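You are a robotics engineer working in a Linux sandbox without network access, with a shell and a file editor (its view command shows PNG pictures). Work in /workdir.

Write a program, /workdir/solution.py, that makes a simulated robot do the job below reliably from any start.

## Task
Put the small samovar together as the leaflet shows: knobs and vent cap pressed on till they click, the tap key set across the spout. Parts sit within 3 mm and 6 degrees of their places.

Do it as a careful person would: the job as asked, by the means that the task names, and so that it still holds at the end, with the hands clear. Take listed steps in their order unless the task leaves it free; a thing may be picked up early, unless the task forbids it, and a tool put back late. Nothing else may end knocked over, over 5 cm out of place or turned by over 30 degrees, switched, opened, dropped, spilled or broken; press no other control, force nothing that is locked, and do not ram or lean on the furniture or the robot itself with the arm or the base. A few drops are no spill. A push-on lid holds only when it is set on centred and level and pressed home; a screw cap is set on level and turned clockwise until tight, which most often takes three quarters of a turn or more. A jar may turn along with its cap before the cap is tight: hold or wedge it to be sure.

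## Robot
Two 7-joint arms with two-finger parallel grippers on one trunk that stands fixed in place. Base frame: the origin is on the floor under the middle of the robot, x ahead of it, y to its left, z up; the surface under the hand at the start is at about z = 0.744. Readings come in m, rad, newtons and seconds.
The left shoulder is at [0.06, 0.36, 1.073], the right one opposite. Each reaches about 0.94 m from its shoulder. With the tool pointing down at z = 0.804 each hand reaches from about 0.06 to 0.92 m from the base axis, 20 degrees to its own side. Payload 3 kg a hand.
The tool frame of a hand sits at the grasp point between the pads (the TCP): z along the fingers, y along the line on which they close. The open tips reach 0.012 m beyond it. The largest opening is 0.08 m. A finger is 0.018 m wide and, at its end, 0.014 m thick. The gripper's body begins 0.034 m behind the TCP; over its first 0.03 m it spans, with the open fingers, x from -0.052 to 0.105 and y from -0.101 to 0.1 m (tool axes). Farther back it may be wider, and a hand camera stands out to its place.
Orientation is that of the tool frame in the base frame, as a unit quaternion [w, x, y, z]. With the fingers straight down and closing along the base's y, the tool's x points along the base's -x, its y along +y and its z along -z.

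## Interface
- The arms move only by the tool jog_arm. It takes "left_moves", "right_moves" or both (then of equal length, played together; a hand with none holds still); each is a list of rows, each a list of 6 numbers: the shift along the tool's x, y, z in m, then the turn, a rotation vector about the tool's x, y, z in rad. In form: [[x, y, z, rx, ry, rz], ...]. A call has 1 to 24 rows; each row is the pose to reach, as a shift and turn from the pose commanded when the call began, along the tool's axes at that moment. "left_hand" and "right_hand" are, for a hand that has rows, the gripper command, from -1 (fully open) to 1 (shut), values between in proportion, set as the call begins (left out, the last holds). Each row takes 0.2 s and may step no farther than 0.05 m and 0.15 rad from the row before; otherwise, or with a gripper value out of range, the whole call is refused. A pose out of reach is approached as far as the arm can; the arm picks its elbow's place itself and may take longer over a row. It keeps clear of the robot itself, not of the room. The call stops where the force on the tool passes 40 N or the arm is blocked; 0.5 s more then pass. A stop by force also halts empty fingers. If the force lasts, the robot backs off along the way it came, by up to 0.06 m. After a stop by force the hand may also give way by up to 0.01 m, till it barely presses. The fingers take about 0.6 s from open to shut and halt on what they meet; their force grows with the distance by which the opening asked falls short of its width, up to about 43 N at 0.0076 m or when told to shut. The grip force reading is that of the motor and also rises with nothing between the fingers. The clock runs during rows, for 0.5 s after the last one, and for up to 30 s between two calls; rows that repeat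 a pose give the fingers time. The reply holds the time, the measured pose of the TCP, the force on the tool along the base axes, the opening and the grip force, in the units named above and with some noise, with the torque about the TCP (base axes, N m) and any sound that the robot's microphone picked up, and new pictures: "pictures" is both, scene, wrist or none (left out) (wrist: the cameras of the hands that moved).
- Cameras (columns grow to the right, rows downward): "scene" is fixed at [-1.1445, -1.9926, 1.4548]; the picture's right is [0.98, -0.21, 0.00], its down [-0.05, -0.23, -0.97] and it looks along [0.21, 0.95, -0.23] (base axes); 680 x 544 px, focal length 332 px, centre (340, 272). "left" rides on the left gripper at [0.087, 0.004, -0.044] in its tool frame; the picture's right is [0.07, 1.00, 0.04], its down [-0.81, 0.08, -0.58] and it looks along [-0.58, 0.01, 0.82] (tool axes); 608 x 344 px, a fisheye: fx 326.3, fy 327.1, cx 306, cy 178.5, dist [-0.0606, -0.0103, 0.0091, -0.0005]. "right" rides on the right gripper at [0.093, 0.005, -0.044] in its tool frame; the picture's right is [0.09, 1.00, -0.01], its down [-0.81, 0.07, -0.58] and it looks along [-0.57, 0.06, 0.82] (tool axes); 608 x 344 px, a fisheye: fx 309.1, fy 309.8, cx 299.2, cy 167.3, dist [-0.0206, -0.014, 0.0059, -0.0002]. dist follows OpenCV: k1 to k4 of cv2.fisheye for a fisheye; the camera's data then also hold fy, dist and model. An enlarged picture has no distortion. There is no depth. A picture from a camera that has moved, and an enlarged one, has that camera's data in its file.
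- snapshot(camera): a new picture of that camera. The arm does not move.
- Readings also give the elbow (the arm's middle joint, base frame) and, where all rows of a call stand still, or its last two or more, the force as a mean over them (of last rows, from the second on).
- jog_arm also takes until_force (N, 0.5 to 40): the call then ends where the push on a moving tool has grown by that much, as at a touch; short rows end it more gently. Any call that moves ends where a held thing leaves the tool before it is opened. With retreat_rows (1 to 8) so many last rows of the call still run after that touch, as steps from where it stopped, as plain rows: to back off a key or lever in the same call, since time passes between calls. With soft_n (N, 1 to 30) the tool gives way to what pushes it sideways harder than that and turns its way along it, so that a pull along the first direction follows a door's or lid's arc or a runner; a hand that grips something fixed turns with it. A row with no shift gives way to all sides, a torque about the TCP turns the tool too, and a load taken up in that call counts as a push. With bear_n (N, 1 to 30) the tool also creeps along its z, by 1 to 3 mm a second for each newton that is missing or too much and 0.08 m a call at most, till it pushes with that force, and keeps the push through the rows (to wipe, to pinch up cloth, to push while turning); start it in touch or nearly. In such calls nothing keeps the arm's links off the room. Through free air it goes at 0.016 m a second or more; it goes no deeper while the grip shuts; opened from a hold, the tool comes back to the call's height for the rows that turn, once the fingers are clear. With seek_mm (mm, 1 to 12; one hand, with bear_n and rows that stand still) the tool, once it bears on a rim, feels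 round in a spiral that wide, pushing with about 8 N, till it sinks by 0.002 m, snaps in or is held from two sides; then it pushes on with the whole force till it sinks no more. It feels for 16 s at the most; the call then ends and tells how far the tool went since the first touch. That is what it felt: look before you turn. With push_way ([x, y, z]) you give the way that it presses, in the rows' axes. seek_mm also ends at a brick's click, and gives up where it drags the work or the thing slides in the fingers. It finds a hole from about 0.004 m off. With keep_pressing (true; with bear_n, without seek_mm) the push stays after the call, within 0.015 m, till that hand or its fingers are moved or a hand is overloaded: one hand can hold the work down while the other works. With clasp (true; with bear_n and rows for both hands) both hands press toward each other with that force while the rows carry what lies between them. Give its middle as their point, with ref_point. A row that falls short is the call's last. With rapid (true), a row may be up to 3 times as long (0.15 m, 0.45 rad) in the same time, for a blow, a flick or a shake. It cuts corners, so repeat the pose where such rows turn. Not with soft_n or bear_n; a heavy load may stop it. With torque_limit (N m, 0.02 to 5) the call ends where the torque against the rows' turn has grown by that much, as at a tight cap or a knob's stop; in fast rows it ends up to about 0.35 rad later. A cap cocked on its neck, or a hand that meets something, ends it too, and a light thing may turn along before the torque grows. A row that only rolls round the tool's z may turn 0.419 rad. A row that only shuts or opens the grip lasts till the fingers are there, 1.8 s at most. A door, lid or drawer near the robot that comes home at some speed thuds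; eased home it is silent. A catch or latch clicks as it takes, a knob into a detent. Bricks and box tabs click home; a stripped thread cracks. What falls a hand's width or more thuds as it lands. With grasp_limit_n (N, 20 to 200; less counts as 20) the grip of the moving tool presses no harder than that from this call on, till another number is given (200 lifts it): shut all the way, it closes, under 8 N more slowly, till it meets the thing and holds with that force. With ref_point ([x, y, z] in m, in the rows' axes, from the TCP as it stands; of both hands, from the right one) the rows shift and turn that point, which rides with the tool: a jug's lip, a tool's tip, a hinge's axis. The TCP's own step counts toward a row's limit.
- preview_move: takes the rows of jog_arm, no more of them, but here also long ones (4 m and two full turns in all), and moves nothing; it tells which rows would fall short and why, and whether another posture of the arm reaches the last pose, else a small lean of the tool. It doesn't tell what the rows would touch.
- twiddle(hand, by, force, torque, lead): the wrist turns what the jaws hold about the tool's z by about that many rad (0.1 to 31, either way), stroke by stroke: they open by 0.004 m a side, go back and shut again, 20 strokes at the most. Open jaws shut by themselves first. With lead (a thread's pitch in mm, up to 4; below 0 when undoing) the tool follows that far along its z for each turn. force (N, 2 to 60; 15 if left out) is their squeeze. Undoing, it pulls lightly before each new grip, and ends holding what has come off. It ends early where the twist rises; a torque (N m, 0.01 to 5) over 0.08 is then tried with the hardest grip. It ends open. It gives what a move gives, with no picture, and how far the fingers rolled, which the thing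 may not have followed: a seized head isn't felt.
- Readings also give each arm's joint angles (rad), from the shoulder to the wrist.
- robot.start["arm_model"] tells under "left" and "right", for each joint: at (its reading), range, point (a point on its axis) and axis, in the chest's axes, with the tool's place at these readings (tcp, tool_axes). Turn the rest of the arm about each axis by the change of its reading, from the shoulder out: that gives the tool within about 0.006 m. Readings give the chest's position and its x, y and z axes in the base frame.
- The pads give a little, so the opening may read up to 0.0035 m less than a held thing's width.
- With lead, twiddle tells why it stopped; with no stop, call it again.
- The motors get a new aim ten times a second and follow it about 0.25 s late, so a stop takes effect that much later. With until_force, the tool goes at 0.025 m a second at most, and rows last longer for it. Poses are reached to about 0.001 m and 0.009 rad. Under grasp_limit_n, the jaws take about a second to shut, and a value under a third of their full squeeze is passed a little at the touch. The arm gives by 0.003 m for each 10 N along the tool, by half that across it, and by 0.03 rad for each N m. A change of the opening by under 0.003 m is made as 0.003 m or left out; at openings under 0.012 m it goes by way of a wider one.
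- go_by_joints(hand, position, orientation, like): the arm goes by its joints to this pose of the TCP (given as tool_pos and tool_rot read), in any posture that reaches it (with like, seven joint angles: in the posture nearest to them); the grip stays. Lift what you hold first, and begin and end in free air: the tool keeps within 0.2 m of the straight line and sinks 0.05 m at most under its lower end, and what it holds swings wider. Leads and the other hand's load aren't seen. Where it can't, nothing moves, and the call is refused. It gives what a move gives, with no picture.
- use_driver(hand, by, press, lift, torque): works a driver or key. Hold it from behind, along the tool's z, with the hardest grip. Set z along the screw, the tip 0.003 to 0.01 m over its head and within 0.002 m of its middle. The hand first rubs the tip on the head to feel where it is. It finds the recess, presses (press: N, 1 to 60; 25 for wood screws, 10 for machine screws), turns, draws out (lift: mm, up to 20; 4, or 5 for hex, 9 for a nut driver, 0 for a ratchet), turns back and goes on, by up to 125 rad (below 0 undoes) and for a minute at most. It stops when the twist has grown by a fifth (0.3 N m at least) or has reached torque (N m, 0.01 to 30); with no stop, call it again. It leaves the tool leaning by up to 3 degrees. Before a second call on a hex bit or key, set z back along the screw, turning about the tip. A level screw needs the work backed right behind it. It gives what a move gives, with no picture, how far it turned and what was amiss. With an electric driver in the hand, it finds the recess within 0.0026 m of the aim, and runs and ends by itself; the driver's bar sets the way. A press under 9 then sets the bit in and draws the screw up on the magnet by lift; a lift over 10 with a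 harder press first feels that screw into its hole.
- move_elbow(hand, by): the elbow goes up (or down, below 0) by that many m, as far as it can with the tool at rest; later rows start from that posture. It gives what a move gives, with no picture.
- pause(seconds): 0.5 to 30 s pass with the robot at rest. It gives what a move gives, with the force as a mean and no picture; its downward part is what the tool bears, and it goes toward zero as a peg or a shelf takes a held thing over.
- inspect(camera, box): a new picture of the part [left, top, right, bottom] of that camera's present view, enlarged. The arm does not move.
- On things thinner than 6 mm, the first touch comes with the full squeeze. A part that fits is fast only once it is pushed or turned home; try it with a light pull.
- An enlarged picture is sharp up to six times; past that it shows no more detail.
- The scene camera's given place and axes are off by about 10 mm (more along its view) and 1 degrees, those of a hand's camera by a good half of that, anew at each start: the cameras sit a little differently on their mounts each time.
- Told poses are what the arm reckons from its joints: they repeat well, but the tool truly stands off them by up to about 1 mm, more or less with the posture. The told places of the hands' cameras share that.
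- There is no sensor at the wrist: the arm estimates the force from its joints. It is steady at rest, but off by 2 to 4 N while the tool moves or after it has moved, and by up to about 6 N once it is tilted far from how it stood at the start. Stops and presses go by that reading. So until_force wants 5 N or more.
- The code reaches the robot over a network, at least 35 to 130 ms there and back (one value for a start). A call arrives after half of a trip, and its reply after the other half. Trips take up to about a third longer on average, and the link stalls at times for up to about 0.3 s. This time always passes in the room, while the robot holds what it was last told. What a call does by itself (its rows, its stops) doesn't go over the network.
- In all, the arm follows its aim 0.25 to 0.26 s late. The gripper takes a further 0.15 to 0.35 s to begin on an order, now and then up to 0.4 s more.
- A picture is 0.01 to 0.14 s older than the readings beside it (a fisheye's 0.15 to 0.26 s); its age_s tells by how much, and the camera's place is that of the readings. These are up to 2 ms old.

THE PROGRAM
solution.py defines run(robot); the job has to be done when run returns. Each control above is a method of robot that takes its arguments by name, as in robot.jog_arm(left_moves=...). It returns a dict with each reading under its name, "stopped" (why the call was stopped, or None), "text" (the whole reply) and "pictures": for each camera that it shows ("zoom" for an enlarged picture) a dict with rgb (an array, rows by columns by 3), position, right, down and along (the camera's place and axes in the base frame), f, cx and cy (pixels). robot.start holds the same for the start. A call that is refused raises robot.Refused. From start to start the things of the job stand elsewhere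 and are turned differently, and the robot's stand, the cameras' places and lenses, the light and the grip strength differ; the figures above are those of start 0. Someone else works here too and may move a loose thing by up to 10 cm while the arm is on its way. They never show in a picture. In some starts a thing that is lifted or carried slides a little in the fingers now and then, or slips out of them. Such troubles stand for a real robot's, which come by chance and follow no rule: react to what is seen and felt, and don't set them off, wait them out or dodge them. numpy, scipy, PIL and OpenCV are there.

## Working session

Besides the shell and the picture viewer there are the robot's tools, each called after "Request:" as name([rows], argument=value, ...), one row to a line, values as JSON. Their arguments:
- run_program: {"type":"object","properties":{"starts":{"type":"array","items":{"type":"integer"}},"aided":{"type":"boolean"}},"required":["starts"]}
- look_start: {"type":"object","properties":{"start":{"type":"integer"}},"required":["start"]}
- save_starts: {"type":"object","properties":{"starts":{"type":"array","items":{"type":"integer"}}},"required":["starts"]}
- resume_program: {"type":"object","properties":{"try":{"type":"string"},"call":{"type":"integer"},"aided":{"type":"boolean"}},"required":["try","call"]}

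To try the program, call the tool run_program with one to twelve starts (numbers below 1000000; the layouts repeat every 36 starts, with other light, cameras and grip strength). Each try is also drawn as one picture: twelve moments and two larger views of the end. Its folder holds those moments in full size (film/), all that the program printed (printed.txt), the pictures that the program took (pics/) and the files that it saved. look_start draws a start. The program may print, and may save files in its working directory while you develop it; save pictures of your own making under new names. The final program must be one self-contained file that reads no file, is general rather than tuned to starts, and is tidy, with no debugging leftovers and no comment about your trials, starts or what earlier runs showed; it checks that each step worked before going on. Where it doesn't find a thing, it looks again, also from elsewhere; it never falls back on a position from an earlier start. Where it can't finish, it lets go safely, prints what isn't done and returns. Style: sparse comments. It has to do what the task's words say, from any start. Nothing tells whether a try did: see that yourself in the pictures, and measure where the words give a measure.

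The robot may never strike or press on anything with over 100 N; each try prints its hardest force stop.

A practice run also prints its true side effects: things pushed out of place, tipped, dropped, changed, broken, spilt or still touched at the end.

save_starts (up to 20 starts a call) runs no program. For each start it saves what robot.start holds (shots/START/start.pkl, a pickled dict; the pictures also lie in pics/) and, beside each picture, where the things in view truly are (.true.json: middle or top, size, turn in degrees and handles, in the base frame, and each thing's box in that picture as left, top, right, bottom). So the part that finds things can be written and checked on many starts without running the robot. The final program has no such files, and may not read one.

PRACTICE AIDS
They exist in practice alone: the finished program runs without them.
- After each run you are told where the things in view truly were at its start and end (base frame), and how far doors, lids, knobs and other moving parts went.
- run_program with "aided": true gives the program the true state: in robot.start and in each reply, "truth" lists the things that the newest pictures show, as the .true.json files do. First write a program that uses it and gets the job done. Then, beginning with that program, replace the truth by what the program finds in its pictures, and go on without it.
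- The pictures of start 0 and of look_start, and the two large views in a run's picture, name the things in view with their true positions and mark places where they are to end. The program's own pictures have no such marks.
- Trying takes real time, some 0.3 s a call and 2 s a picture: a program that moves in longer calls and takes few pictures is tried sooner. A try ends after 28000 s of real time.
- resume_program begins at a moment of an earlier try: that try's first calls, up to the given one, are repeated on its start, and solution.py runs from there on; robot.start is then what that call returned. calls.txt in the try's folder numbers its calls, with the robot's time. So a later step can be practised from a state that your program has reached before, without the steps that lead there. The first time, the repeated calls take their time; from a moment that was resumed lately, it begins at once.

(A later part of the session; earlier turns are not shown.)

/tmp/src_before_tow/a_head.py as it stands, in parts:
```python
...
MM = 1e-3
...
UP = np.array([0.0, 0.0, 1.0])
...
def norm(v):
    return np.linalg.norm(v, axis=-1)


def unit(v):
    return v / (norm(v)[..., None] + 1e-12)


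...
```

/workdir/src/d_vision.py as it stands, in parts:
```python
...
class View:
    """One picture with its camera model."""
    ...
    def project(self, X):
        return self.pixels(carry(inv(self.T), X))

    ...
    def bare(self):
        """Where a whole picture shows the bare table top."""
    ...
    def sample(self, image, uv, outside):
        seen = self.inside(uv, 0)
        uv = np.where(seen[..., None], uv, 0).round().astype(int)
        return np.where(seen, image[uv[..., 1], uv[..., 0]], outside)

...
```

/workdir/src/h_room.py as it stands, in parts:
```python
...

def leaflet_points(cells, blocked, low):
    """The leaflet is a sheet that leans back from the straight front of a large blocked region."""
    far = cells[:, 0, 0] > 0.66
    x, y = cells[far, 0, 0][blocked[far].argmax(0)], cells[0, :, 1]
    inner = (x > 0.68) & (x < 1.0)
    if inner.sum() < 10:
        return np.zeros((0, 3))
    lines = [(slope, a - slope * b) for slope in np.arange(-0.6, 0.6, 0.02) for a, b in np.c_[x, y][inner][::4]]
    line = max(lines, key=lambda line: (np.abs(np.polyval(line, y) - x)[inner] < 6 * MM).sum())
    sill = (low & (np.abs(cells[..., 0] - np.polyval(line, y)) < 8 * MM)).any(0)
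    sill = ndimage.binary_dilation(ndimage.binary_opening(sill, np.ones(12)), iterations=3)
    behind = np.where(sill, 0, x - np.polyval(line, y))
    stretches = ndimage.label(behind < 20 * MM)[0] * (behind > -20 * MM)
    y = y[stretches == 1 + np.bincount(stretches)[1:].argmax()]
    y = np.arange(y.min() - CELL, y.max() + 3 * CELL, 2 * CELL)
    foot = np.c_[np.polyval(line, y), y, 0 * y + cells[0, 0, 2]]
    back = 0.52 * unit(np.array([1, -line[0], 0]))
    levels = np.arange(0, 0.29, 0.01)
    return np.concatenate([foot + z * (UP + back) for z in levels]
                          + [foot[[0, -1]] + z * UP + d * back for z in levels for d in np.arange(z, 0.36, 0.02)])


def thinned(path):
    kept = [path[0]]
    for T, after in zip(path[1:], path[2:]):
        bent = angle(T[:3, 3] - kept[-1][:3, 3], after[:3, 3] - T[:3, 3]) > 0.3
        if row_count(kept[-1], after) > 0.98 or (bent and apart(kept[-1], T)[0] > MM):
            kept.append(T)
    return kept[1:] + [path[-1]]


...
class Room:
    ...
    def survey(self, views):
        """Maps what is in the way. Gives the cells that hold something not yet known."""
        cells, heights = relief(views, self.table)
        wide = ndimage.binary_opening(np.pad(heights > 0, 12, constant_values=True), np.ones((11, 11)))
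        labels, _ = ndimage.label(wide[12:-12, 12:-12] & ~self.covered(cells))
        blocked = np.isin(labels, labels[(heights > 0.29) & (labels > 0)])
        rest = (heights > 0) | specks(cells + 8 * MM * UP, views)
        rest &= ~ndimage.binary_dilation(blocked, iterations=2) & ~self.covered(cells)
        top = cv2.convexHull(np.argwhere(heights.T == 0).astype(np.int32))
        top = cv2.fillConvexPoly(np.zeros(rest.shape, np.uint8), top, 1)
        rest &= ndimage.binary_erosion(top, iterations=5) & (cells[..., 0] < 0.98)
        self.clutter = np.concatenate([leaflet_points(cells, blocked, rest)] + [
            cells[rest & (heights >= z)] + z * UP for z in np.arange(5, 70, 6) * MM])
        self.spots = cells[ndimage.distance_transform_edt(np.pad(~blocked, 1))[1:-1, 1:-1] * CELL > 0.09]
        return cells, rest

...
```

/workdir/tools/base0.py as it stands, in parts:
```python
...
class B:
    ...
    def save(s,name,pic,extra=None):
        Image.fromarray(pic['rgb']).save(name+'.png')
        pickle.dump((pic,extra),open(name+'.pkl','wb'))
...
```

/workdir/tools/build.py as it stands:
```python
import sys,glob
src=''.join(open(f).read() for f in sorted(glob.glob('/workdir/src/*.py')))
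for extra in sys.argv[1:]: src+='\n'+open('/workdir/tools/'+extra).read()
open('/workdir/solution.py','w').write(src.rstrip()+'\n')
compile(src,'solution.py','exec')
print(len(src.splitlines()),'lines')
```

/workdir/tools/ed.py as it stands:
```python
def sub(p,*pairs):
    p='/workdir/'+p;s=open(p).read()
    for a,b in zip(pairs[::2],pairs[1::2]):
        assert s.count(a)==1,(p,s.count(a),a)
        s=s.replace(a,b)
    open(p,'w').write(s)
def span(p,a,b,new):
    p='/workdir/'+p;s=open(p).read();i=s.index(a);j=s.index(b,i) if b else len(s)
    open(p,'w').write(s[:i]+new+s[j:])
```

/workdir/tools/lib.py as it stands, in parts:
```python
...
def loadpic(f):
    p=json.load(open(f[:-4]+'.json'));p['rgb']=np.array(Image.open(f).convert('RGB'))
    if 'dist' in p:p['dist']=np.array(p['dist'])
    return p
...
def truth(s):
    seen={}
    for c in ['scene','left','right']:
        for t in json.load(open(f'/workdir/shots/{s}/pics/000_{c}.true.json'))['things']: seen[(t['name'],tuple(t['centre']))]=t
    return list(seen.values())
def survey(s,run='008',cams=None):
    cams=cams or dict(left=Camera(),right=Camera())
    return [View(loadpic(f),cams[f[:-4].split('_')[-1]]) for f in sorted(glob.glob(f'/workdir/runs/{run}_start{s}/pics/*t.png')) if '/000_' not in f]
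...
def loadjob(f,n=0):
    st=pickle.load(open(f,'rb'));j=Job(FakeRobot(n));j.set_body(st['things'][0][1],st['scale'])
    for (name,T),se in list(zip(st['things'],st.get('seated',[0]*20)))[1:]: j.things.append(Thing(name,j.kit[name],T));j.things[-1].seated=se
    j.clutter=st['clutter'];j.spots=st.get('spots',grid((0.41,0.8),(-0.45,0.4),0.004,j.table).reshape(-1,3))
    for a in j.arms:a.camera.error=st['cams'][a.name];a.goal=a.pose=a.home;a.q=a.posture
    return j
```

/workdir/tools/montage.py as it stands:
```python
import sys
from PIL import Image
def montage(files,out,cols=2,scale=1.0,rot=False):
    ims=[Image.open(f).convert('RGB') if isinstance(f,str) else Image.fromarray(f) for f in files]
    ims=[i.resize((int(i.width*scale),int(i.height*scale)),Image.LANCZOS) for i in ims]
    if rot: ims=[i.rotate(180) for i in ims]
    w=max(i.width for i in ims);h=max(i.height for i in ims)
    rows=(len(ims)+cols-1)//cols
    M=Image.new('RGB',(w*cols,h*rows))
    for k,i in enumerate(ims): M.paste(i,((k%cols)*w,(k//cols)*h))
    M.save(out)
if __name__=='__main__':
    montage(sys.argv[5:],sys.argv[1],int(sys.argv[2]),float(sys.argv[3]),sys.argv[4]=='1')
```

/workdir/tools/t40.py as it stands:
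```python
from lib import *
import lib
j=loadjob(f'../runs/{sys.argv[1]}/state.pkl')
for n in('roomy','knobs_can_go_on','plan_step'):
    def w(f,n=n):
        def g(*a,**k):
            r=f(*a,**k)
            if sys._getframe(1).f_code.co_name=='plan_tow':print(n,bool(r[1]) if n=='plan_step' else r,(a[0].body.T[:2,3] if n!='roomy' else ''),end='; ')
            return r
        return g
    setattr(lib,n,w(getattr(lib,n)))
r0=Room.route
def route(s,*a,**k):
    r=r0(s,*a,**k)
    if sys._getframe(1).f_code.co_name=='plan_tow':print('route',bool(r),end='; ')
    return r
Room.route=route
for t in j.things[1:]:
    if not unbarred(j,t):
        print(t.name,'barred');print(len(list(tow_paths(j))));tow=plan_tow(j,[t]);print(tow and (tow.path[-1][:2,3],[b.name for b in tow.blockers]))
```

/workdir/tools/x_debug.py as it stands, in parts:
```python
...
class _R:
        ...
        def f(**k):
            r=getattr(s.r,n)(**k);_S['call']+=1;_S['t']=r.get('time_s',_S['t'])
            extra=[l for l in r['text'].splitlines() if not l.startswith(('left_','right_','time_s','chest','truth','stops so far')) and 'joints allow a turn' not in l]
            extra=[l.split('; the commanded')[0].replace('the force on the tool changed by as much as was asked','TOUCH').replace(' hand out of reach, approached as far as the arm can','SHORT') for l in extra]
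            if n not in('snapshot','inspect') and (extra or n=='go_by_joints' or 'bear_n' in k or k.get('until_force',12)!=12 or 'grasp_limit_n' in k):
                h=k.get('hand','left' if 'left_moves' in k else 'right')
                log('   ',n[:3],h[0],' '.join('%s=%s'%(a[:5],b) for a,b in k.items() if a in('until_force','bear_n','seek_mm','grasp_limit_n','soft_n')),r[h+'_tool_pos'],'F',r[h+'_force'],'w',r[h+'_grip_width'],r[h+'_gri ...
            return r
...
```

```bash
cd /workdir/tools; cat > t42.py <<'EOF'
from lib import *
d=f'../runs/{sys.argv[1]}'
j=loadjob(d+'/state.pkl');cams={a.name:a.camera for a in j.arms}
vs=[View(loadpic(f),cams[f[:-4].split('_')[-1]]) for f in sorted(glob.glob(d+'/pics/*t.png')) if '/000_' not in f][:6]
ims=[]
for v in vs:
    im=v.rgb.copy();hi=j.clutter
    for q in v.project(hi[::2]):cv2.circle(im,tuple(np.round(q).astype(int)),0,(255,0,0),-1)
    ims.append(im)
Image.fromarray(np.concatenate([np.concatenate(ims[k:k+2],1) for k in (0,2,4)])).save('../view/a.png')
EOF
python t42.py 035_start111; grep -h "leaflet" -A14 ../shots/3/pics/000_scene.true.json | tr -d ' \n' | grep -o '"name":"smallsamovarleaflet"[^}]*' | head -2
```

```text
(no output)
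```

View /workdir/view/a.png

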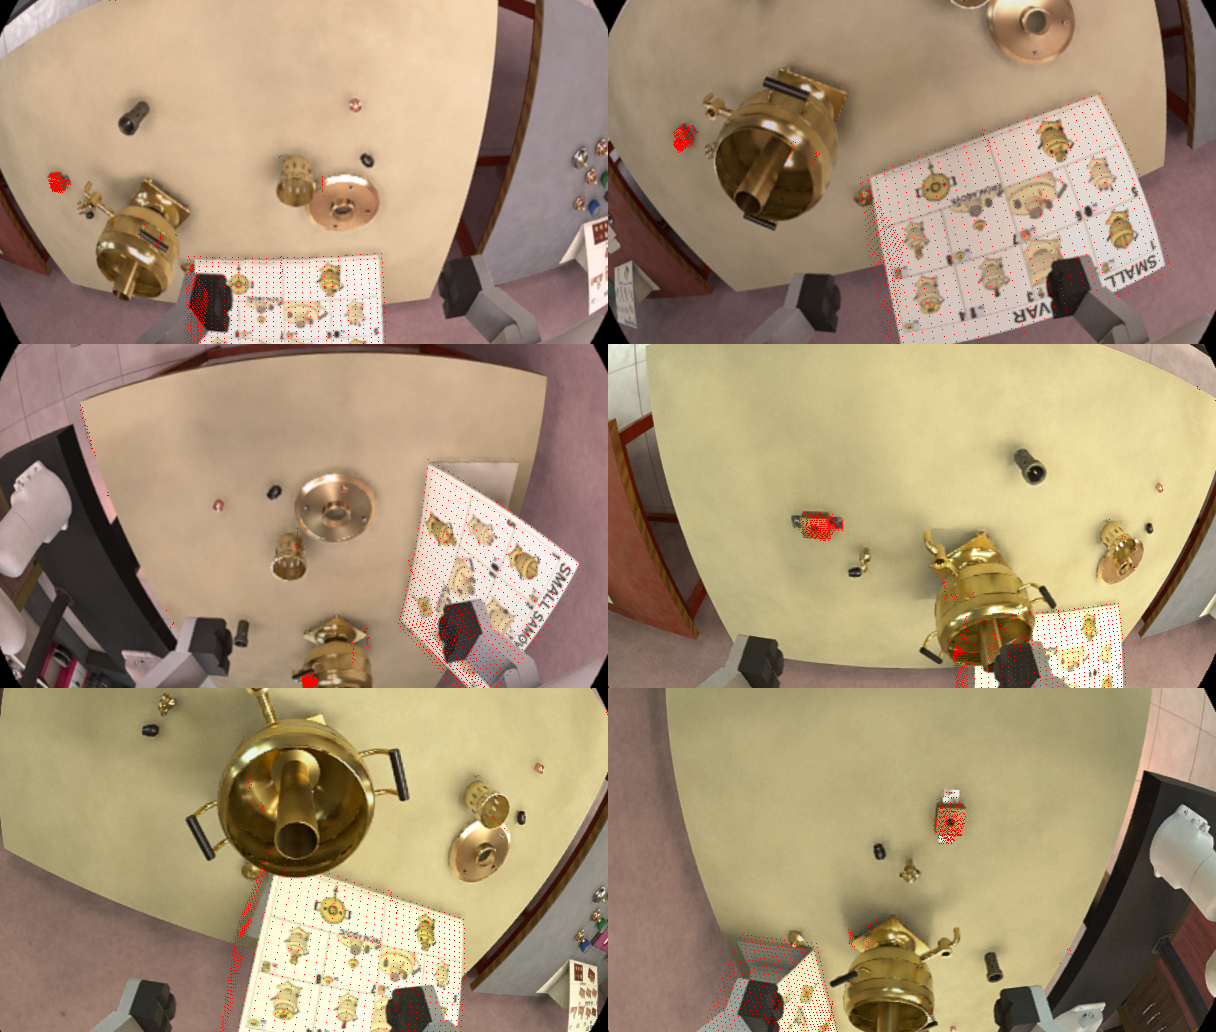

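```bash
cd /workdir/tools; cat > t43.py <<'EOF'
from lib import *
import re
L={}
for s in sorted(int(x) for x in os.listdir('../shots')):
    for t in truth(s):
        if t['name']=='small samovar leaflet':L[s%36]=t
print(sorted(L));print(L[min(L)])
for d in sorted(glob.glob('../runs/0[23]*_start*')):
    n=int(d.split('start')[1])%36
    if not os.path.exists(d+'/state.pkl') or d[8:11] not in sys.argv[1:]:continue
    j=loadjob(d+'/state.pkl');cams={a.name:a.camera for a in j.arms}
    vs=[View(loadpic(f),cams[f[:-4].split('_')[-1]]) for f in sorted(glob.glob(d+'/pics/*t.png')) if '/000_' not in f][:6]
    j.survey(vs)
    hi=j.clutter[abs(j.clutter[:,2]-j.table)<0.001]
    hi=hi[:np.argmax(np.diff(hi[:,1])<0)+1]
    e=hi[[0,-1],:2]
    print(d[8:],n,e.ravel().round(3),'width %.3f'%norm(e[1]-e[0]),L[n]['size'] if n in L else '',flush=True)
EOF
OMP_NUM_THREADS=1 python t43.py 026 032 035
```

```text
[0, 1, 2, 3, 4]
{'name': 'small samovar leaflet', 'centre': [0.997, -0.013, 0.873], 'size': [0.408, 0.187, 0.258], 'yaw': -96.0, 'tilt': 0, 'foot_top_z': [0.744, 1.001], 'box': [324, 252, 487, 384]}
026_start15 15 [0.848 0.18  0.771 0.612] width 0.439 
026_start18 18 [ 0.885 -0.088  0.858  0.36 ] width 0.449 
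026_start19 19 [0.836 0.052 0.836 0.5  ] width 0.448 
026_start22 22 [ 0.86  -0.016  0.816  0.424] width 0.442 
026_start3 3 [ 0.848 -0.068  0.848  0.364] width 0.432 [0.422, 0.194, 0.267]
026_start52 16 [ 0.891 -0.116  0.899  0.284] width 0.400 
026_start55 19 [0.835 0.052 0.844 0.5  ] width 0.448 
026_start6 6 [ 0.843 -0.108  0.852  0.348] width 0.456 
032_start37 1 [0.85  0.156 0.799 0.58 ] width 0.427 [0.445, 0.204, 0.281]
032_start38 2 [0.79  0.108 0.763 0.564] width 0.457 [0.433, 0.199, 0.273]
032_start40 4 [0.827 0.14  0.761 0.612] width 0.477 [0.454, 0.208, 0.287]
032_start44 8 [0.872 0.184 0.789 0.6  ] width 0.424 
032_start45 9 [0.85  0.12  0.768 0.576] width 0.463 
032_start49 13 [0.882 0.02  0.82  0.46 ] width 0.444 
032_start50 14 [ 0.841 -0.052  0.824  0.38 ] width 0.432 
032_start51 15 [0.846 0.18  0.774 0.628] width 0.454 
035_start108 0 [ 0.885 -0.2    0.926  0.208] width 0.410 [0.408, 0.187, 0.258]
035_start109 1 [0.854 0.1   0.797 0.58 ] width 0.483 [0.445, 0.204, 0.281]
035_start110 2 [0.793 0.108 0.765 0.572] width 0.465 [0.433, 0.199, 0.273]
035_start111 3 [ 0.842 -0.088  0.851  0.368] width 0.456 [0.422, 0.194, 0.267]
035_start112 4 [0.823 0.136 0.757 0.608] width 0.477 [0.454, 0.208, 0.287]
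035_start113 5 [0.891 0.164 0.798 0.588] width 0.434 
```

```bash
cd /workdir/tools; cp ../src/h_room.py /tmp/h_room_old.py; python - <<'EOF'
from ed import *
span('src/h_room.py','def leaflet_points','def thinned','''def leaflet_points(cells, blocked, views):
    """The leaflet is a sheet that leans back from the straight front of a large blocked region."""
    far = cells[:, 0, 0] > 0.66
    x, y = cells[far, 0, 0][blocked[far].argmax(0)], cells[0, :, 1]
    inner = (x > 0.68) & (x < 1.0)
    if inner.sum() < 10:
        return np.zeros((0, 3))
    lines = [(slope, a - slope * b) for slope in np.arange(-0.6, 0.6, 0.02) for a, b in np.c_[x, y][inner][::4]]
    line = max(lines, key=lambda line: (np.abs(np.polyval(line, y) - x)[inner] < 6 * MM).sum())
    foot = np.c_[np.polyval(line, y), y, 0 * y + cells[0, 0, 2]]
    back = 0.52 * unit(np.array([1, -line[0], 0]))
    levels = np.arange(0, 0.29, 0.01)
    sheet = foot + 0.02 * back + levels[1:11, None, None] * (UP + back)
    solid = np.any([view.sample(view.bare(), view.project(sheet), False) for view in views], 0).sum(0) < 3
    stretches = ndimage.label(ndimage.binary_dilation(solid, iterations=1))[0]
    foot = foot[stretches == np.bincount(stretches, solid & (np.abs(foot[:, 0] - x) < 6 * MM)).argmax()]
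    return np.concatenate([foot[::2] + z * (UP + back) for z in levels]
                          + [foot[[0, -1]] + z * UP + d * back for z in levels for d in np.arange(z, 0.36, 0.02)])


''')
sub('src/h_room.py','leaflet_points(cells, blocked, rest)','leaflet_points(cells, blocked, views)')
EOF
OMP_NUM_THREADS=1 python t43.py 026 032 035
```

```text
[0, 1, 2, 3, 4]
{'name': 'small samovar leaflet', 'centre': [0.997, -0.013, 0.873], 'size': [0.408, 0.187, 0.258], 'yaw': -96.0, 'tilt': 0, 'foot_top_z': [0.744, 1.001], 'box': [324, 252, 487, 384]}
026_start15 15 [0.848 0.18  0.772 0.604] width 0.431 
026_start18 18 [ 0.884 -0.08   0.859  0.344] width 0.425 
026_start19 19 [0.836 0.052 0.836 0.492] width 0.440 
026_start22 22 [ 0.86  -0.016  0.816  0.424] width 0.442 
026_start3 3 [ 0.848 -0.076  0.848  0.356] width 0.432 [0.422, 0.194, 0.267]
026_start52 16 [ 0.891 -0.132  0.899  0.276] width 0.408 
026_start55 19 [0.835 0.052 0.843 0.492] width 0.440 
026_start6 6 [ 0.843 -0.1    0.852  0.34 ] width 0.440 
032_start37 1 [0.855 0.116 0.8   0.572] width 0.459 [0.445, 0.204, 0.281]
032_start38 2 [0.79  0.108 0.758 0.652] width 0.545 [0.433, 0.199, 0.273]
032_start40 4 [0.827 0.136 0.762 0.6  ] width 0.469 [0.454, 0.208, 0.287]
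032_start44 8 [0.873 0.18  0.791 0.588] width 0.416 
032_start45 9 [0.85  0.12  0.771 0.56 ] width 0.447 
032_start49 13 [0.881 0.024 0.822 0.448] width 0.428 
032_start50 14 [ 0.841 -0.056  0.824  0.376] width 0.432 
032_start51 15 [0.846 0.18  0.777 0.612] width 0.437 
035_start108 0 [ 0.891 -0.136  0.925  0.2  ] width 0.338 [0.408, 0.187, 0.258]
035_start109 1 [0.853 0.112 0.798 0.568] width 0.459 [0.445, 0.204, 0.281]
035_start110 2 [0.793 0.108 0.761 0.652] width 0.545 [0.433, 0.199, 0.273]
035_start111 3 [ 0.842 -0.076  0.851  0.356] width 0.432 [0.422, 0.194, 0.267]
035_start112 4 [0.823 0.136 0.758 0.6  ] width 0.469 [0.454, 0.208, 0.287]
035_start113 5 [0.891 0.164 0.8   0.58 ] width 0.426 
```

```bash
cd /workdir/tools; cat > t42.py <<'EOF'
from lib import *
d=f'../runs/{sys.argv[1]}'
j=loadjob(d+'/state.pkl');cams={a.name:a.camera for a in j.arms}
vs=[View(loadpic(f),cams[f[:-4].split('_')[-1]]) for f in sorted(glob.glob(d+'/pics/*t.png')) if '/000_' not in f][:6]
j.survey(vs)
ims=[]
for v in vs:
    im=v.rgb.copy();hi=j.clutter;im[v.bare(),2]=255
    for q in v.project(hi[::2]):cv2.circle(im,tuple(np.round(q).astype(int)),0,(255,0,0),-1)
    ims.append(im)
Image.fromarray(np.concatenate([np.concatenate(ims[k:k+2],1) for k in (0,2,4)])).save('../view/a.png')
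EOF
python t42.py 035_start108
```

```text
(no output)
```

View /workdir/view/a.png

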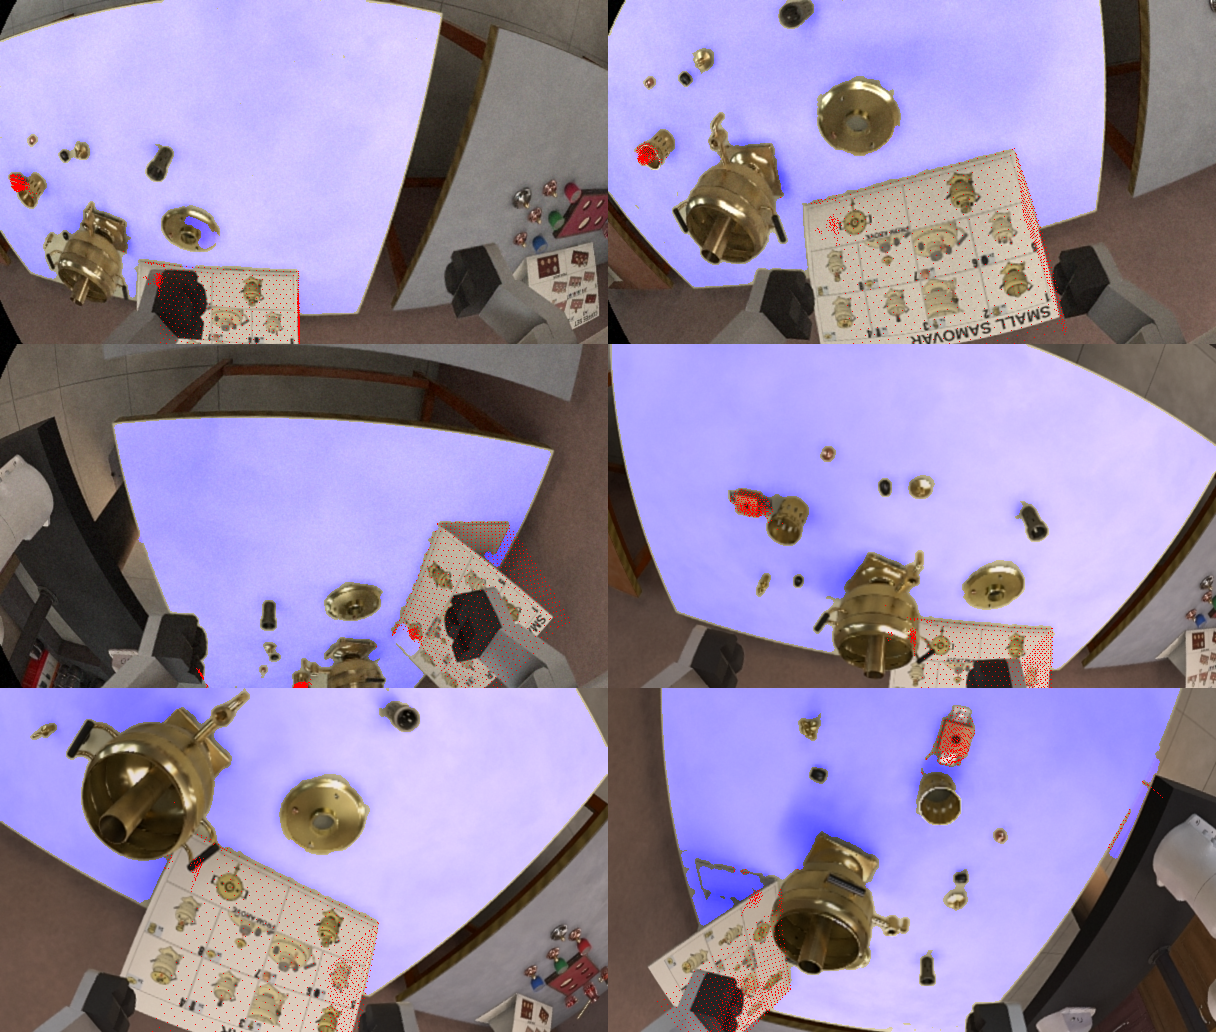

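```bash
cd /workdir/tools; python - <<'EOF'
from ed import *
sub('src/h_room.py','''    solid = np.any([view.sample(view.bare(), view.project(sheet), False) for view in views], 0).sum(0) < 3
    stretches = ndimage.label(ndimage.binary_dilation(solid, iterations=1))[0]
''','''    denials = sum(view.sample(view.bare(), view.project(sheet), False).sum(0) > 2 for view in views)
    solid = (denials == 0) | ndimage.binary_erosion(denials < 2, iterations=4)
    stretches = ndimage.label(ndimage.binary_dilation(solid))[0]
''')
EOF
OMP_NUM_THREADS=1 python t43.py 022 027 026 032 035 | cut -c1-90 | tail -n +3; ls ../runs | cut -c1-3 | uniq | tr '\n' ' '
```

```text
022_start12 12 [0.844 0.032 0.826 0.488] width 0.456 
022_start15 15 [0.846 0.18  0.77  0.604] width 0.431 
022_start18 18 [ 0.886 -0.08   0.86   0.344] width 0.425 
022_start19 19 [0.836 0.052 0.836 0.492] width 0.440 
022_start20 20 [ 0.837 -0.04   0.823  0.312] width 0.352 
022_start21 21 [ 0.887 -0.004  0.871  0.404] width 0.408 
022_start22 22 [ 0.862 -0.016  0.818  0.424] width 0.442 
022_start7 7 [0.866 0.164 0.856 0.62 ] width 0.456 
026_start15 15 [0.848 0.18  0.772 0.604] width 0.431 
026_start18 18 [ 0.884 -0.08   0.859  0.344] width 0.425 
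026_start19 19 [0.836 0.052 0.836 0.492] width 0.440 
026_start22 22 [ 0.86  -0.016  0.816  0.424] width 0.442 
026_start3 3 [ 0.848 -0.08   0.848  0.36 ] width 0.440 [0.422, 0.194, 0.267]
026_start52 16 [ 0.891 -0.132  0.899  0.276] width 0.408 
026_start55 19 [0.835 0.052 0.843 0.492] width 0.440 
026_start6 6 [ 0.843 -0.104  0.852  0.344] width 0.448 
027_start43 7 [0.87  0.164 0.861 0.62 ] width 0.456 
027_start45 9 [0.849 0.12  0.752 0.656] width 0.545 
027_start46 10 [0.837 0.06  0.855 0.492] width 0.432 
027_start47 11 [0.86  0.008 0.781 0.448] width 0.447 
027_start49 13 [0.882 0.024 0.823 0.44 ] width 0.420 
027_start50 14 [ 0.844 -0.056  0.819  0.376] width 0.433 
027_start58 22 [ 0.861 -0.016  0.817  0.424] width 0.442 
032_start37 1 [0.855 0.116 0.8   0.572] width 0.459 [0.445, 0.204, 0.281]
032_start38 2 [0.79  0.108 0.758 0.652] width 0.545 [0.433, 0.199, 0.273]
032_start40 4 [0.827 0.136 0.762 0.6  ] width 0.469 [0.454, 0.208, 0.287]
032_start44 8 [0.873 0.18  0.791 0.588] width 0.416 
032_start45 9 [0.85  0.12  0.754 0.656] width 0.545 
032_start49 13 [0.881 0.024 0.822 0.448] width 0.428 
032_start50 14 [ 0.841 -0.056  0.824  0.376] width 0.432 
032_start51 15 [0.846 0.18  0.771 0.652] width 0.478 
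035_start108 0 [ 0.886 -0.188  0.925  0.204] width 0.394 [0.408, 0.187, 0.258]
035_start109 1 [0.853 0.112 0.798 0.568] width 0.459 [0.445, 0.204, 0.281]
035_start110 2 [0.793 0.108 0.761 0.652] width 0.545 [0.433, 0.199, 0.273]
035_start111 3 [ 0.842 -0.076  0.851  0.356] width 0.432 [0.422, 0.194, 0.267]
035_start112 4 [0.823 0.136 0.758 0.6  ] width 0.469 [0.454, 0.208, 0.287]
035_start113 5 [0.891 0.164 0.8   0.58 ] width 0.426 
008 017 018 019 020 021 022 023 024 025 026 027 028 029 030 031 032 033 034 035 
```

```bash
cd /workdir/tools; python t42.py 022_start20
```

```text
(no output)
```

View /workdir/view/a.png

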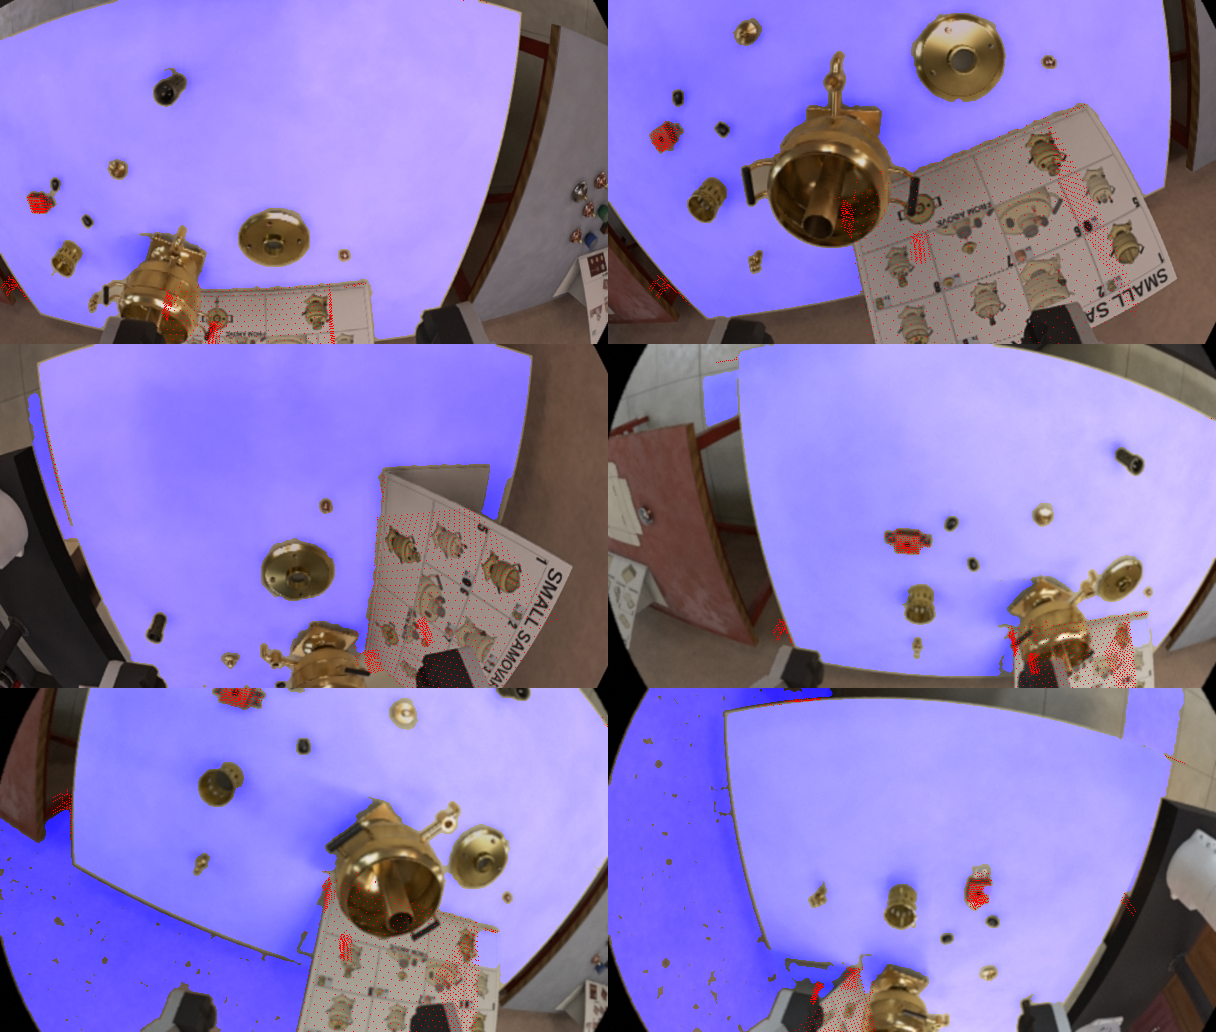

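```bash
cd /workdir/tools; python - <<'EOF'
from ed import *
span('src/h_room.py','def leaflet_points','def thinned','''def longest(flags, weights=1):
    """The stretch of true flags that has the most weight."""
    stretches = ndimage.label(flags)[0]
    return stretches == np.bincount(stretches, flags * weights).argmax()


def leaflet_points(cells, blocked, low, views):
    """The leaflet is a sheet that leans back from the straight front of a large blocked region."""
    far = cells[:, 0, 0] > 0.66
    x, y = cells[far, 0, 0][blocked[far].argmax(0)], cells[0, :, 1]
    inner = (x > 0.68) & (x < 1.0)
    if inner.sum() < 10:
        return np.zeros((0, 3))
    lines = [(slope, a - slope * b) for slope in np.arange(-0.6, 0.6, 0.02) for a, b in np.c_[x, y][inner][::4]]
    line = max(lines, key=lambda line: (np.abs(np.polyval(line, y) - x)[inner] < 6 * MM).sum())
    foot = np.c_[np.polyval(line, y), y, 0 * y + cells[0, 0, 2]]
    sill = (low & (np.abs(cells[..., 0] - foot[:, 0]) < 8 * MM)).any(0)
    sill = ndimage.binary_dilation(ndimage.binary_opening(sill, np.ones(12)), iterations=3)
    core = ndimage.binary_erosion(longest((sill | (x - foot[:, 0] < 20 * MM)), sill | (x - foot[:, 0] > -20 * MM))
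                                  & (sill | (x - foot[:, 0] > -20 * MM)), iterations=2)
    back = 0.52 * unit(np.array([1, -line[0], 0]))
    levels = np.arange(0, 0.29, 0.01)
    sheet = foot + 0.02 * back + levels[1:11, None, None] * (UP + back)
    solid = np.all([view.sample(view.bare(), view.project(sheet), False).sum(0) < 3 for view in views], 0)
    solid |= (y >= y[core].min()) & (y <= y[core].max())
    foot = foot[longest(ndimage.binary_dilation(solid), core)]
    return np.concatenate([foot[::2] + z * (UP + back) for z in levels]
                          + [foot[[0, -1]] + z * UP + d * back for z in levels for d in np.arange(z, 0.36, 0.02)])


''')
sub('src/h_room.py','leaflet_points(cells, blocked, views)','leaflet_points(cells, blocked, rest, views)',
'''    core = ndimage.binary_erosion(longest((sill | (x - foot[:, 0] < 20 * MM)), sill | (x - foot[:, 0] > -20 * MM))
                                  & (sill | (x - foot[:, 0] > -20 * MM)), iterations=2)
''','''    behind = np.where(sill, 0, x - foot[:, 0])
    on_line = np.abs(behind) < 20 * MM
    core = np.flatnonzero(longest(behind < 20 * MM, on_line) & on_line)
''','''    solid |= (y >= y[core].min()) & (y <= y[core].max())
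    foot = foot[longest(ndimage.binary_dilation(solid), core)]''','''    solid[core[0] + 3:core[-1] - 2] = True
    foot = foot[longest(ndimage.binary_dilation(solid), on_line)]''','def longest(flags, weights=1):','def longest(flags, weights):')
EOF
OMP_NUM_THREADS=1 python t43.py 022 027 026 032 035 | cut -c1-90 | tail -n +3 | awk '{printf "%s ", $0; if(NR%2==0)print ""}' | sed 's/_start[0-9]*//g; s/  */ /g'
```

```text
022 12 [0.844 0.032 0.826 0.488] width 0.456 022 15 [0.846 0.18 0.77 0.604] width 0.431 
022 18 [ 0.886 -0.08 0.86 0.344] width 0.425 022 19 [0.836 0.052 0.836 0.492] width 0.440 
022 20 [ 0.837 -0.04 0.82 0.392] width 0.432 022 21 [ 0.887 -0.004 0.871 0.404] width 0.408 
022 22 [ 0.862 -0.016 0.818 0.424] width 0.442 022 7 [0.866 0.164 0.856 0.62 ] width 0.456 
026 15 [0.848 0.18 0.772 0.604] width 0.431 026 18 [ 0.884 -0.08 0.859 0.344] width 0.425 
026 19 [0.836 0.052 0.836 0.492] width 0.440 026 22 [ 0.86 -0.016 0.816 0.424] width 0.442 
026 3 [ 0.848 -0.08 0.848 0.36 ] width 0.440 [0.422, 0.194, 0.267] 026 16 [ 0.891 -0.132 0.899 0.276] width 0.408 
026 19 [0.835 0.052 0.843 0.492] width 0.440 026 6 [ 0.843 -0.104 0.852 0.344] width 0.448 
027 7 [0.87 0.16 0.861 0.616] width 0.456 027 9 [0.849 0.12 0.769 0.56 ] width 0.447 
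027 10 [0.837 0.06 0.855 0.492] width 0.432 027 11 [0.86 0.008 0.781 0.448] width 0.447 
027 13 [0.882 0.024 0.823 0.44 ] width 0.420 027 14 [ 0.844 -0.056 0.819 0.376] width 0.433 
027 22 [ 0.861 -0.016 0.817 0.424] width 0.442 032 1 [0.855 0.116 0.8 0.572] width 0.459 [0.445, 0.204, 0.281] 
032 2 [0.79 0.108 0.758 0.652] width 0.545 [0.433, 0.199, 0.273] 032 4 [0.827 0.136 0.762 0.6 ] width 0.469 [0.454, 0.208, 0.287] 
032 8 [0.873 0.18 0.791 0.588] width 0.416 032 9 [0.85 0.12 0.771 0.56 ] width 0.447 
032 13 [0.881 0.024 0.822 0.448] width 0.428 032 14 [ 0.841 -0.056 0.824 0.376] width 0.432 
032 15 [0.846 0.18 0.777 0.612] width 0.437 035 0 [ 0.886 -0.188 0.925 0.204] width 0.394 [0.408, 0.187, 0.258] 
035 1 [0.853 0.112 0.798 0.568] width 0.459 [0.445, 0.204, 0.281] 035 2 [0.793 0.108 0.761 0.652] width 0.545 [0.433, 0.199, 0.273] 
035 3 [ 0.842 -0.076 0.851 0.356] width 0.432 [0.422, 0.194, 0.267] 035 4 [0.823 0.136 0.758 0.6 ] width 0.469 [0.454, 0.208, 0.287] 
035 5 [0.891 0.164 0.8 0.58 ] width 0.426 
```

```bash
cd /workdir/tools; python - <<'EOF'
from ed import *
sub('tools/t40.py',"for n in('roomy'","""cams={a.name:a.camera for a in j.arms}
j.survey([View(loadpic(f),cams[f[:-4].split('_')[-1]]) for f in sorted(glob.glob(f'../runs/{sys.argv[1]}/pics/*t.png')) if '/000_' not in f][:6])
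for n in('roomy'""")
EOF
OMP_NUM_THREADS=1 python t40.py 035_start111 | cut -c1-600; cd ..; python tools/build.py x_debug.py
```

```text
damper barred
70
roomy True ; route True; knobs_can_go_on True [0.5819 0.0431]; plan_step True [0.5819 0.0431]; (array([0.5819, 0.0431]), [])
2266 lines
```

Request:
run_program(starts=[114,115,117,118,119,120], aided=true)

```text
start 114: the program ran to its end; ended at 805 s after 376 calls; force stops 0; side effects: none; picture: runs/036_start114/film.png
truly, at the start (base frame, m): trefoil tap key middle [0.852, -0.205, 0.757], turned 148.0 degrees; charcoal basket middle [0.63, -0.357, 0.761], turned 179.0 degrees; samovar lid ring middle [0.714, 0.077, 0.745], turned -9.0 degrees; chimney damper middle [0.448, -0.145, 0.743], turned 48.0 degrees; pierced crown middle [0.578, 0.006, 0.761], turned -34.0 degrees; black lid knob middle [0.528, -0.062, 0.739], turned -133.0 degrees; black lid knob middle [0.532, 0.086, 0.739], turned -60.0 degrees; samovar body middle [0.682, -0.212, 0.838], turned -99.0 degrees; small samovar leaflet middle [0.949, 0.119, 0.868], turned -90.0 degrees
truly, at the end (base frame, m): trefoil tap key middle [0.516, -0.046, 0.832], turned 55.0 degrees; charcoal basket middle [0.61, -0.117, 0.927], turned -143.0 degrees; samovar lid ring middle [0.61, -0.117, 0.914], turned -126.0 degrees; chimney damper middle [0.61, -0.117, 0.963], turned 56.0 degrees; pierced crown middle [0.61, -0.117, 0.943], turned -5.0 degrees; black lid knob middle [0.637, -0.079, 0.924], turned 43.0 degrees; black lid knob middle [0.583, -0.155, 0.924], turned -128.0 degrees; copper vent cap middle [0.572, -0.09, 0.92], turned -48.0 degrees
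crown: it is no longer where it was
The samovar is put together.

start 115: the program ran to its end; ended at 653 s after 312 calls; force stops 0; side effects: none; picture: runs/036_start115/film.png
truly, at the start (base frame, m): trefoil tap key middle [0.675, -0.32, 0.772], turned -30.0 degrees; charcoal basket middle [0.429, 0.322, 0.776], turned 154.0 degrees; samovar lid ring middle [0.707, 0.307, 0.759], turned 73.0 degrees; chimney damper middle [0.682, 0.467, 0.757], turned -56.0 degrees; pierced crown middle [0.813, -0.129, 0.776], turned -43.0 degrees; black lid knob middle [0.602, -0.219, 0.753], turned -177.0 degrees; black lid knob middle [0.666, -0.13, 0.753], turned -145.0 degrees; copper vent cap middle [0.516, 0.111, 0.752], turned 24.0 degrees; samovar body middle [0.727, 0.105, 0.855], turned -104.0 degrees
truly, at the end (base frame, m): trefoil tap key middle [0.646, 0.126, 0.849], turned -105.0 degrees; charcoal basket middle [0.762, 0.096, 0.946], turned 125.0 degrees; samovar lid ring middle [0.762, 0.096, 0.934], turned -104.0 degrees; chimney damper middle [0.762, 0.097, 0.983], turned -88.0 degrees; pierced crown middle [0.763, 0.095, 0.963], turned -25.0 degrees; black lid knob middle [0.751, 0.049, 0.943], turned -87.0 degrees; black lid knob middle [0.774, 0.142, 0.943], turned 106.0 degrees; copper vent cap middle [0.716, 0.107, 0.94], turned 26.0 degrees
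The samovar is put together.

start 117: the program ran to its end; ended at 801 s after 379 calls; force stops 0; side effects: none; picture: runs/036_start117/film.png
truly, at the start (base frame, m): trefoil tap key middle [0.469, -0.236, 0.762], turned -170.0 degrees; charcoal basket middle [0.524, 0.016, 0.765], turned 146.0 degrees; samovar lid ring middle [0.665, 0.257, 0.75], turned 56.0 degrees; chimney damper middle [0.6, 0.14, 0.748], turned 150.0 degrees; pierced crown middle [0.823, -0.38, 0.765], turned 87.0 degrees; black lid knob middle [0.765, -0.187, 0.744], turned -172.0 degrees; black lid knob middle [0.551, 0.317, 0.744], turned 44.0 degrees; copper vent cap middle [0.492, -0.071, 0.743], turned -104.0 degrees
truly, at the end (base frame, m): trefoil tap key middle [0.679, 0.016, 0.833], turned -107.0 degrees; charcoal basket middle [0.784, -0.015, 0.922], turned 131.0 degrees; samovar lid ring middle [0.784, -0.015, 0.91], turned -105.0 degrees; chimney damper middle [0.784, -0.015, 0.956], turned 120.0 degrees; pierced crown middle [0.784, -0.015, 0.938], turned 116.0 degrees; black lid knob middle [0.795, 0.028, 0.919], turned 92.0 degrees; black lid knob middle [0.772, -0.057, 0.919], turned -77.0 degrees; copper vent cap middle [0.742, -0.003, 0.916], turned -90.0 degrees
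lid: it is not in the fingers
The samovar is put together.

start 118: the program ran to its end; ended at 965 s after 467 calls; force stops 1, the hardest at 40 N; side effects: none; picture: runs/036_start118/film.png
truly, at the start (base frame, m): trefoil tap key middle [0.676, -0.258, 0.763], turned 20.0 degrees; charcoal basket middle [0.639, 0.096, 0.766], turned -91.0 degrees; samovar lid ring middle [0.712, 0.259, 0.751], turned -144.0 degrees; chimney damper middle [0.504, -0.081, 0.749], turned -78.0 degrees; pierced crown middle [0.802, -0.337, 0.766], turned -90.0 degrees; black lid knob middle [0.591, 0.053, 0.746], turned 113.0 degrees; black lid knob middle [0.755, 0.076, 0.746], turned -172.0 degrees; copper vent cap middle [0.473, -0.004, 0.744], turned 148.0 degrees; samovar body middle [0.645, -0.09, 0.839], turned -139.0 degrees
truly, at the end (base frame, m): 
knob: it is no longer where it was
knob: the arm found no way to carry it
knob: the arm found no way to carry it
knob: the arm found no way to carry it
knob: the arm found no way to carry it
knob: the arm found no way to carry it
knob: the arm found no way to carry it
knob: the arm found no way to carry it
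knob: the arm found no way to carry it
knob: the arm found no way to carry it
knob: the arm found no way to carry it
Stopped: the knob could not be fitted. Not done: knob, cap, damper, crown.

start 119: the program ran to its end; ended at 744 s after 379 calls; force stops 0; side effects: none; picture: runs/036_start119/film.png
truly, at the start (base frame, m): trefoil tap key middle [0.756, -0.27, 0.773], turned 98.0 degrees; charcoal basket middle [0.832, -0.342, 0.777], turned -174.0 degrees; samovar lid ring middle [0.625, 0.275, 0.76], turned 86.0 degrees; chimney damper middle [0.673, -0.308, 0.758], turned -151.0 degrees; pierced crown middle [0.478, 0.156, 0.777], turned -8.0 degrees; black lid knob middle [0.674, 0.11, 0.755], turned 43.0 degrees; black lid knob middle [0.474, 0.078, 0.755], turned 119.0 degrees; copper vent cap middle [0.551, -0.058, 0.753], turned -29.0 degrees; samovar body middle [0.657, -0.058, 0.855], turned -134.0 degrees; small samovar leaflet middle [0.923, 0.25, 0.884], turned -81.0 degrees
truly, at the end (base frame, m): trefoil tap key middle [0.599, -0.001, 0.849], turned 45.0 degrees; charcoal basket middle [0.683, -0.083, 0.945], turned -134.0 degrees; samovar lid ring middle [0.684, -0.083, 0.932], turned -134.0 degrees; chimney damper middle [0.683, -0.084, 0.981], turned -150.0 degrees; pierced crown middle [0.683, -0.084, 0.962], turned -22.0 degrees; black lid knob middle [0.716, -0.05, 0.942], turned 78.0 degrees; black lid knob middle [0.651, -0.117, 0.942], turned -177.0 degrees; copper vent cap middle [0.65, -0.051, 0.938], turned -72.0 degrees
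basket: it is no longer where it was
The samovar is put together.

start 120: the program ran to its end; ended at 1255 s after 516 calls; force stops 0; side effects: none; picture: runs/036_start120/film.png
truly, at the start (base frame, m): trefoil tap key middle [0.513, -0.131, 0.776], turned 89.0 degrees; charcoal basket middle [0.737, 0.124, 0.779], turned 87.0 degrees; samovar lid ring middle [0.645, 0.28, 0.764], turned -98.0 degrees; chimney damper middle [0.651, -0.419, 0.762], turned -88.0 degrees; pierced crown middle [0.439, -0.092, 0.779], turned -49.0 degrees; black lid knob middle [0.635, -0.303, 0.758], turned -161.0 degrees; black lid knob middle [0.483, 0.065, 0.758], turned -48.0 degrees; copper vent cap middle [0.644, 0.411, 0.757], turned -117.0 degrees; samovar body middle [0.61, 0.0, 0.854], turned -44.0 degrees; small samovar leaflet middle [0.939, 0.265, 0.89], turned -88.0 degrees
truly, at the end (base frame, m): trefoil tap key middle [0.556, -0.058, 0.849], turned -43.0 degrees; charcoal basket middle [0.634, 0.025, 0.941], turned 164.0 degrees; samovar lid ring middle [0.633, 0.024, 0.929], turned -43.0 degrees; chimney damper middle [0.634, 0.024, 0.976], turned -52.0 degrees; pierced crown middle [0.634, 0.024, 0.957], turned -47.0 degrees; black lid knob middle [0.601, 0.055, 0.938], turned 125.0 degrees; black lid knob middle [0.666, -0.007, 0.938], turned -70.0 degrees; copper vent cap middle [0.602, -0.009, 0.935], turned -98.0 degrees
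key: it is not in the fingers
key: it is not in the fingers
key: no way was found to fetch it
The samovar is put together.
```

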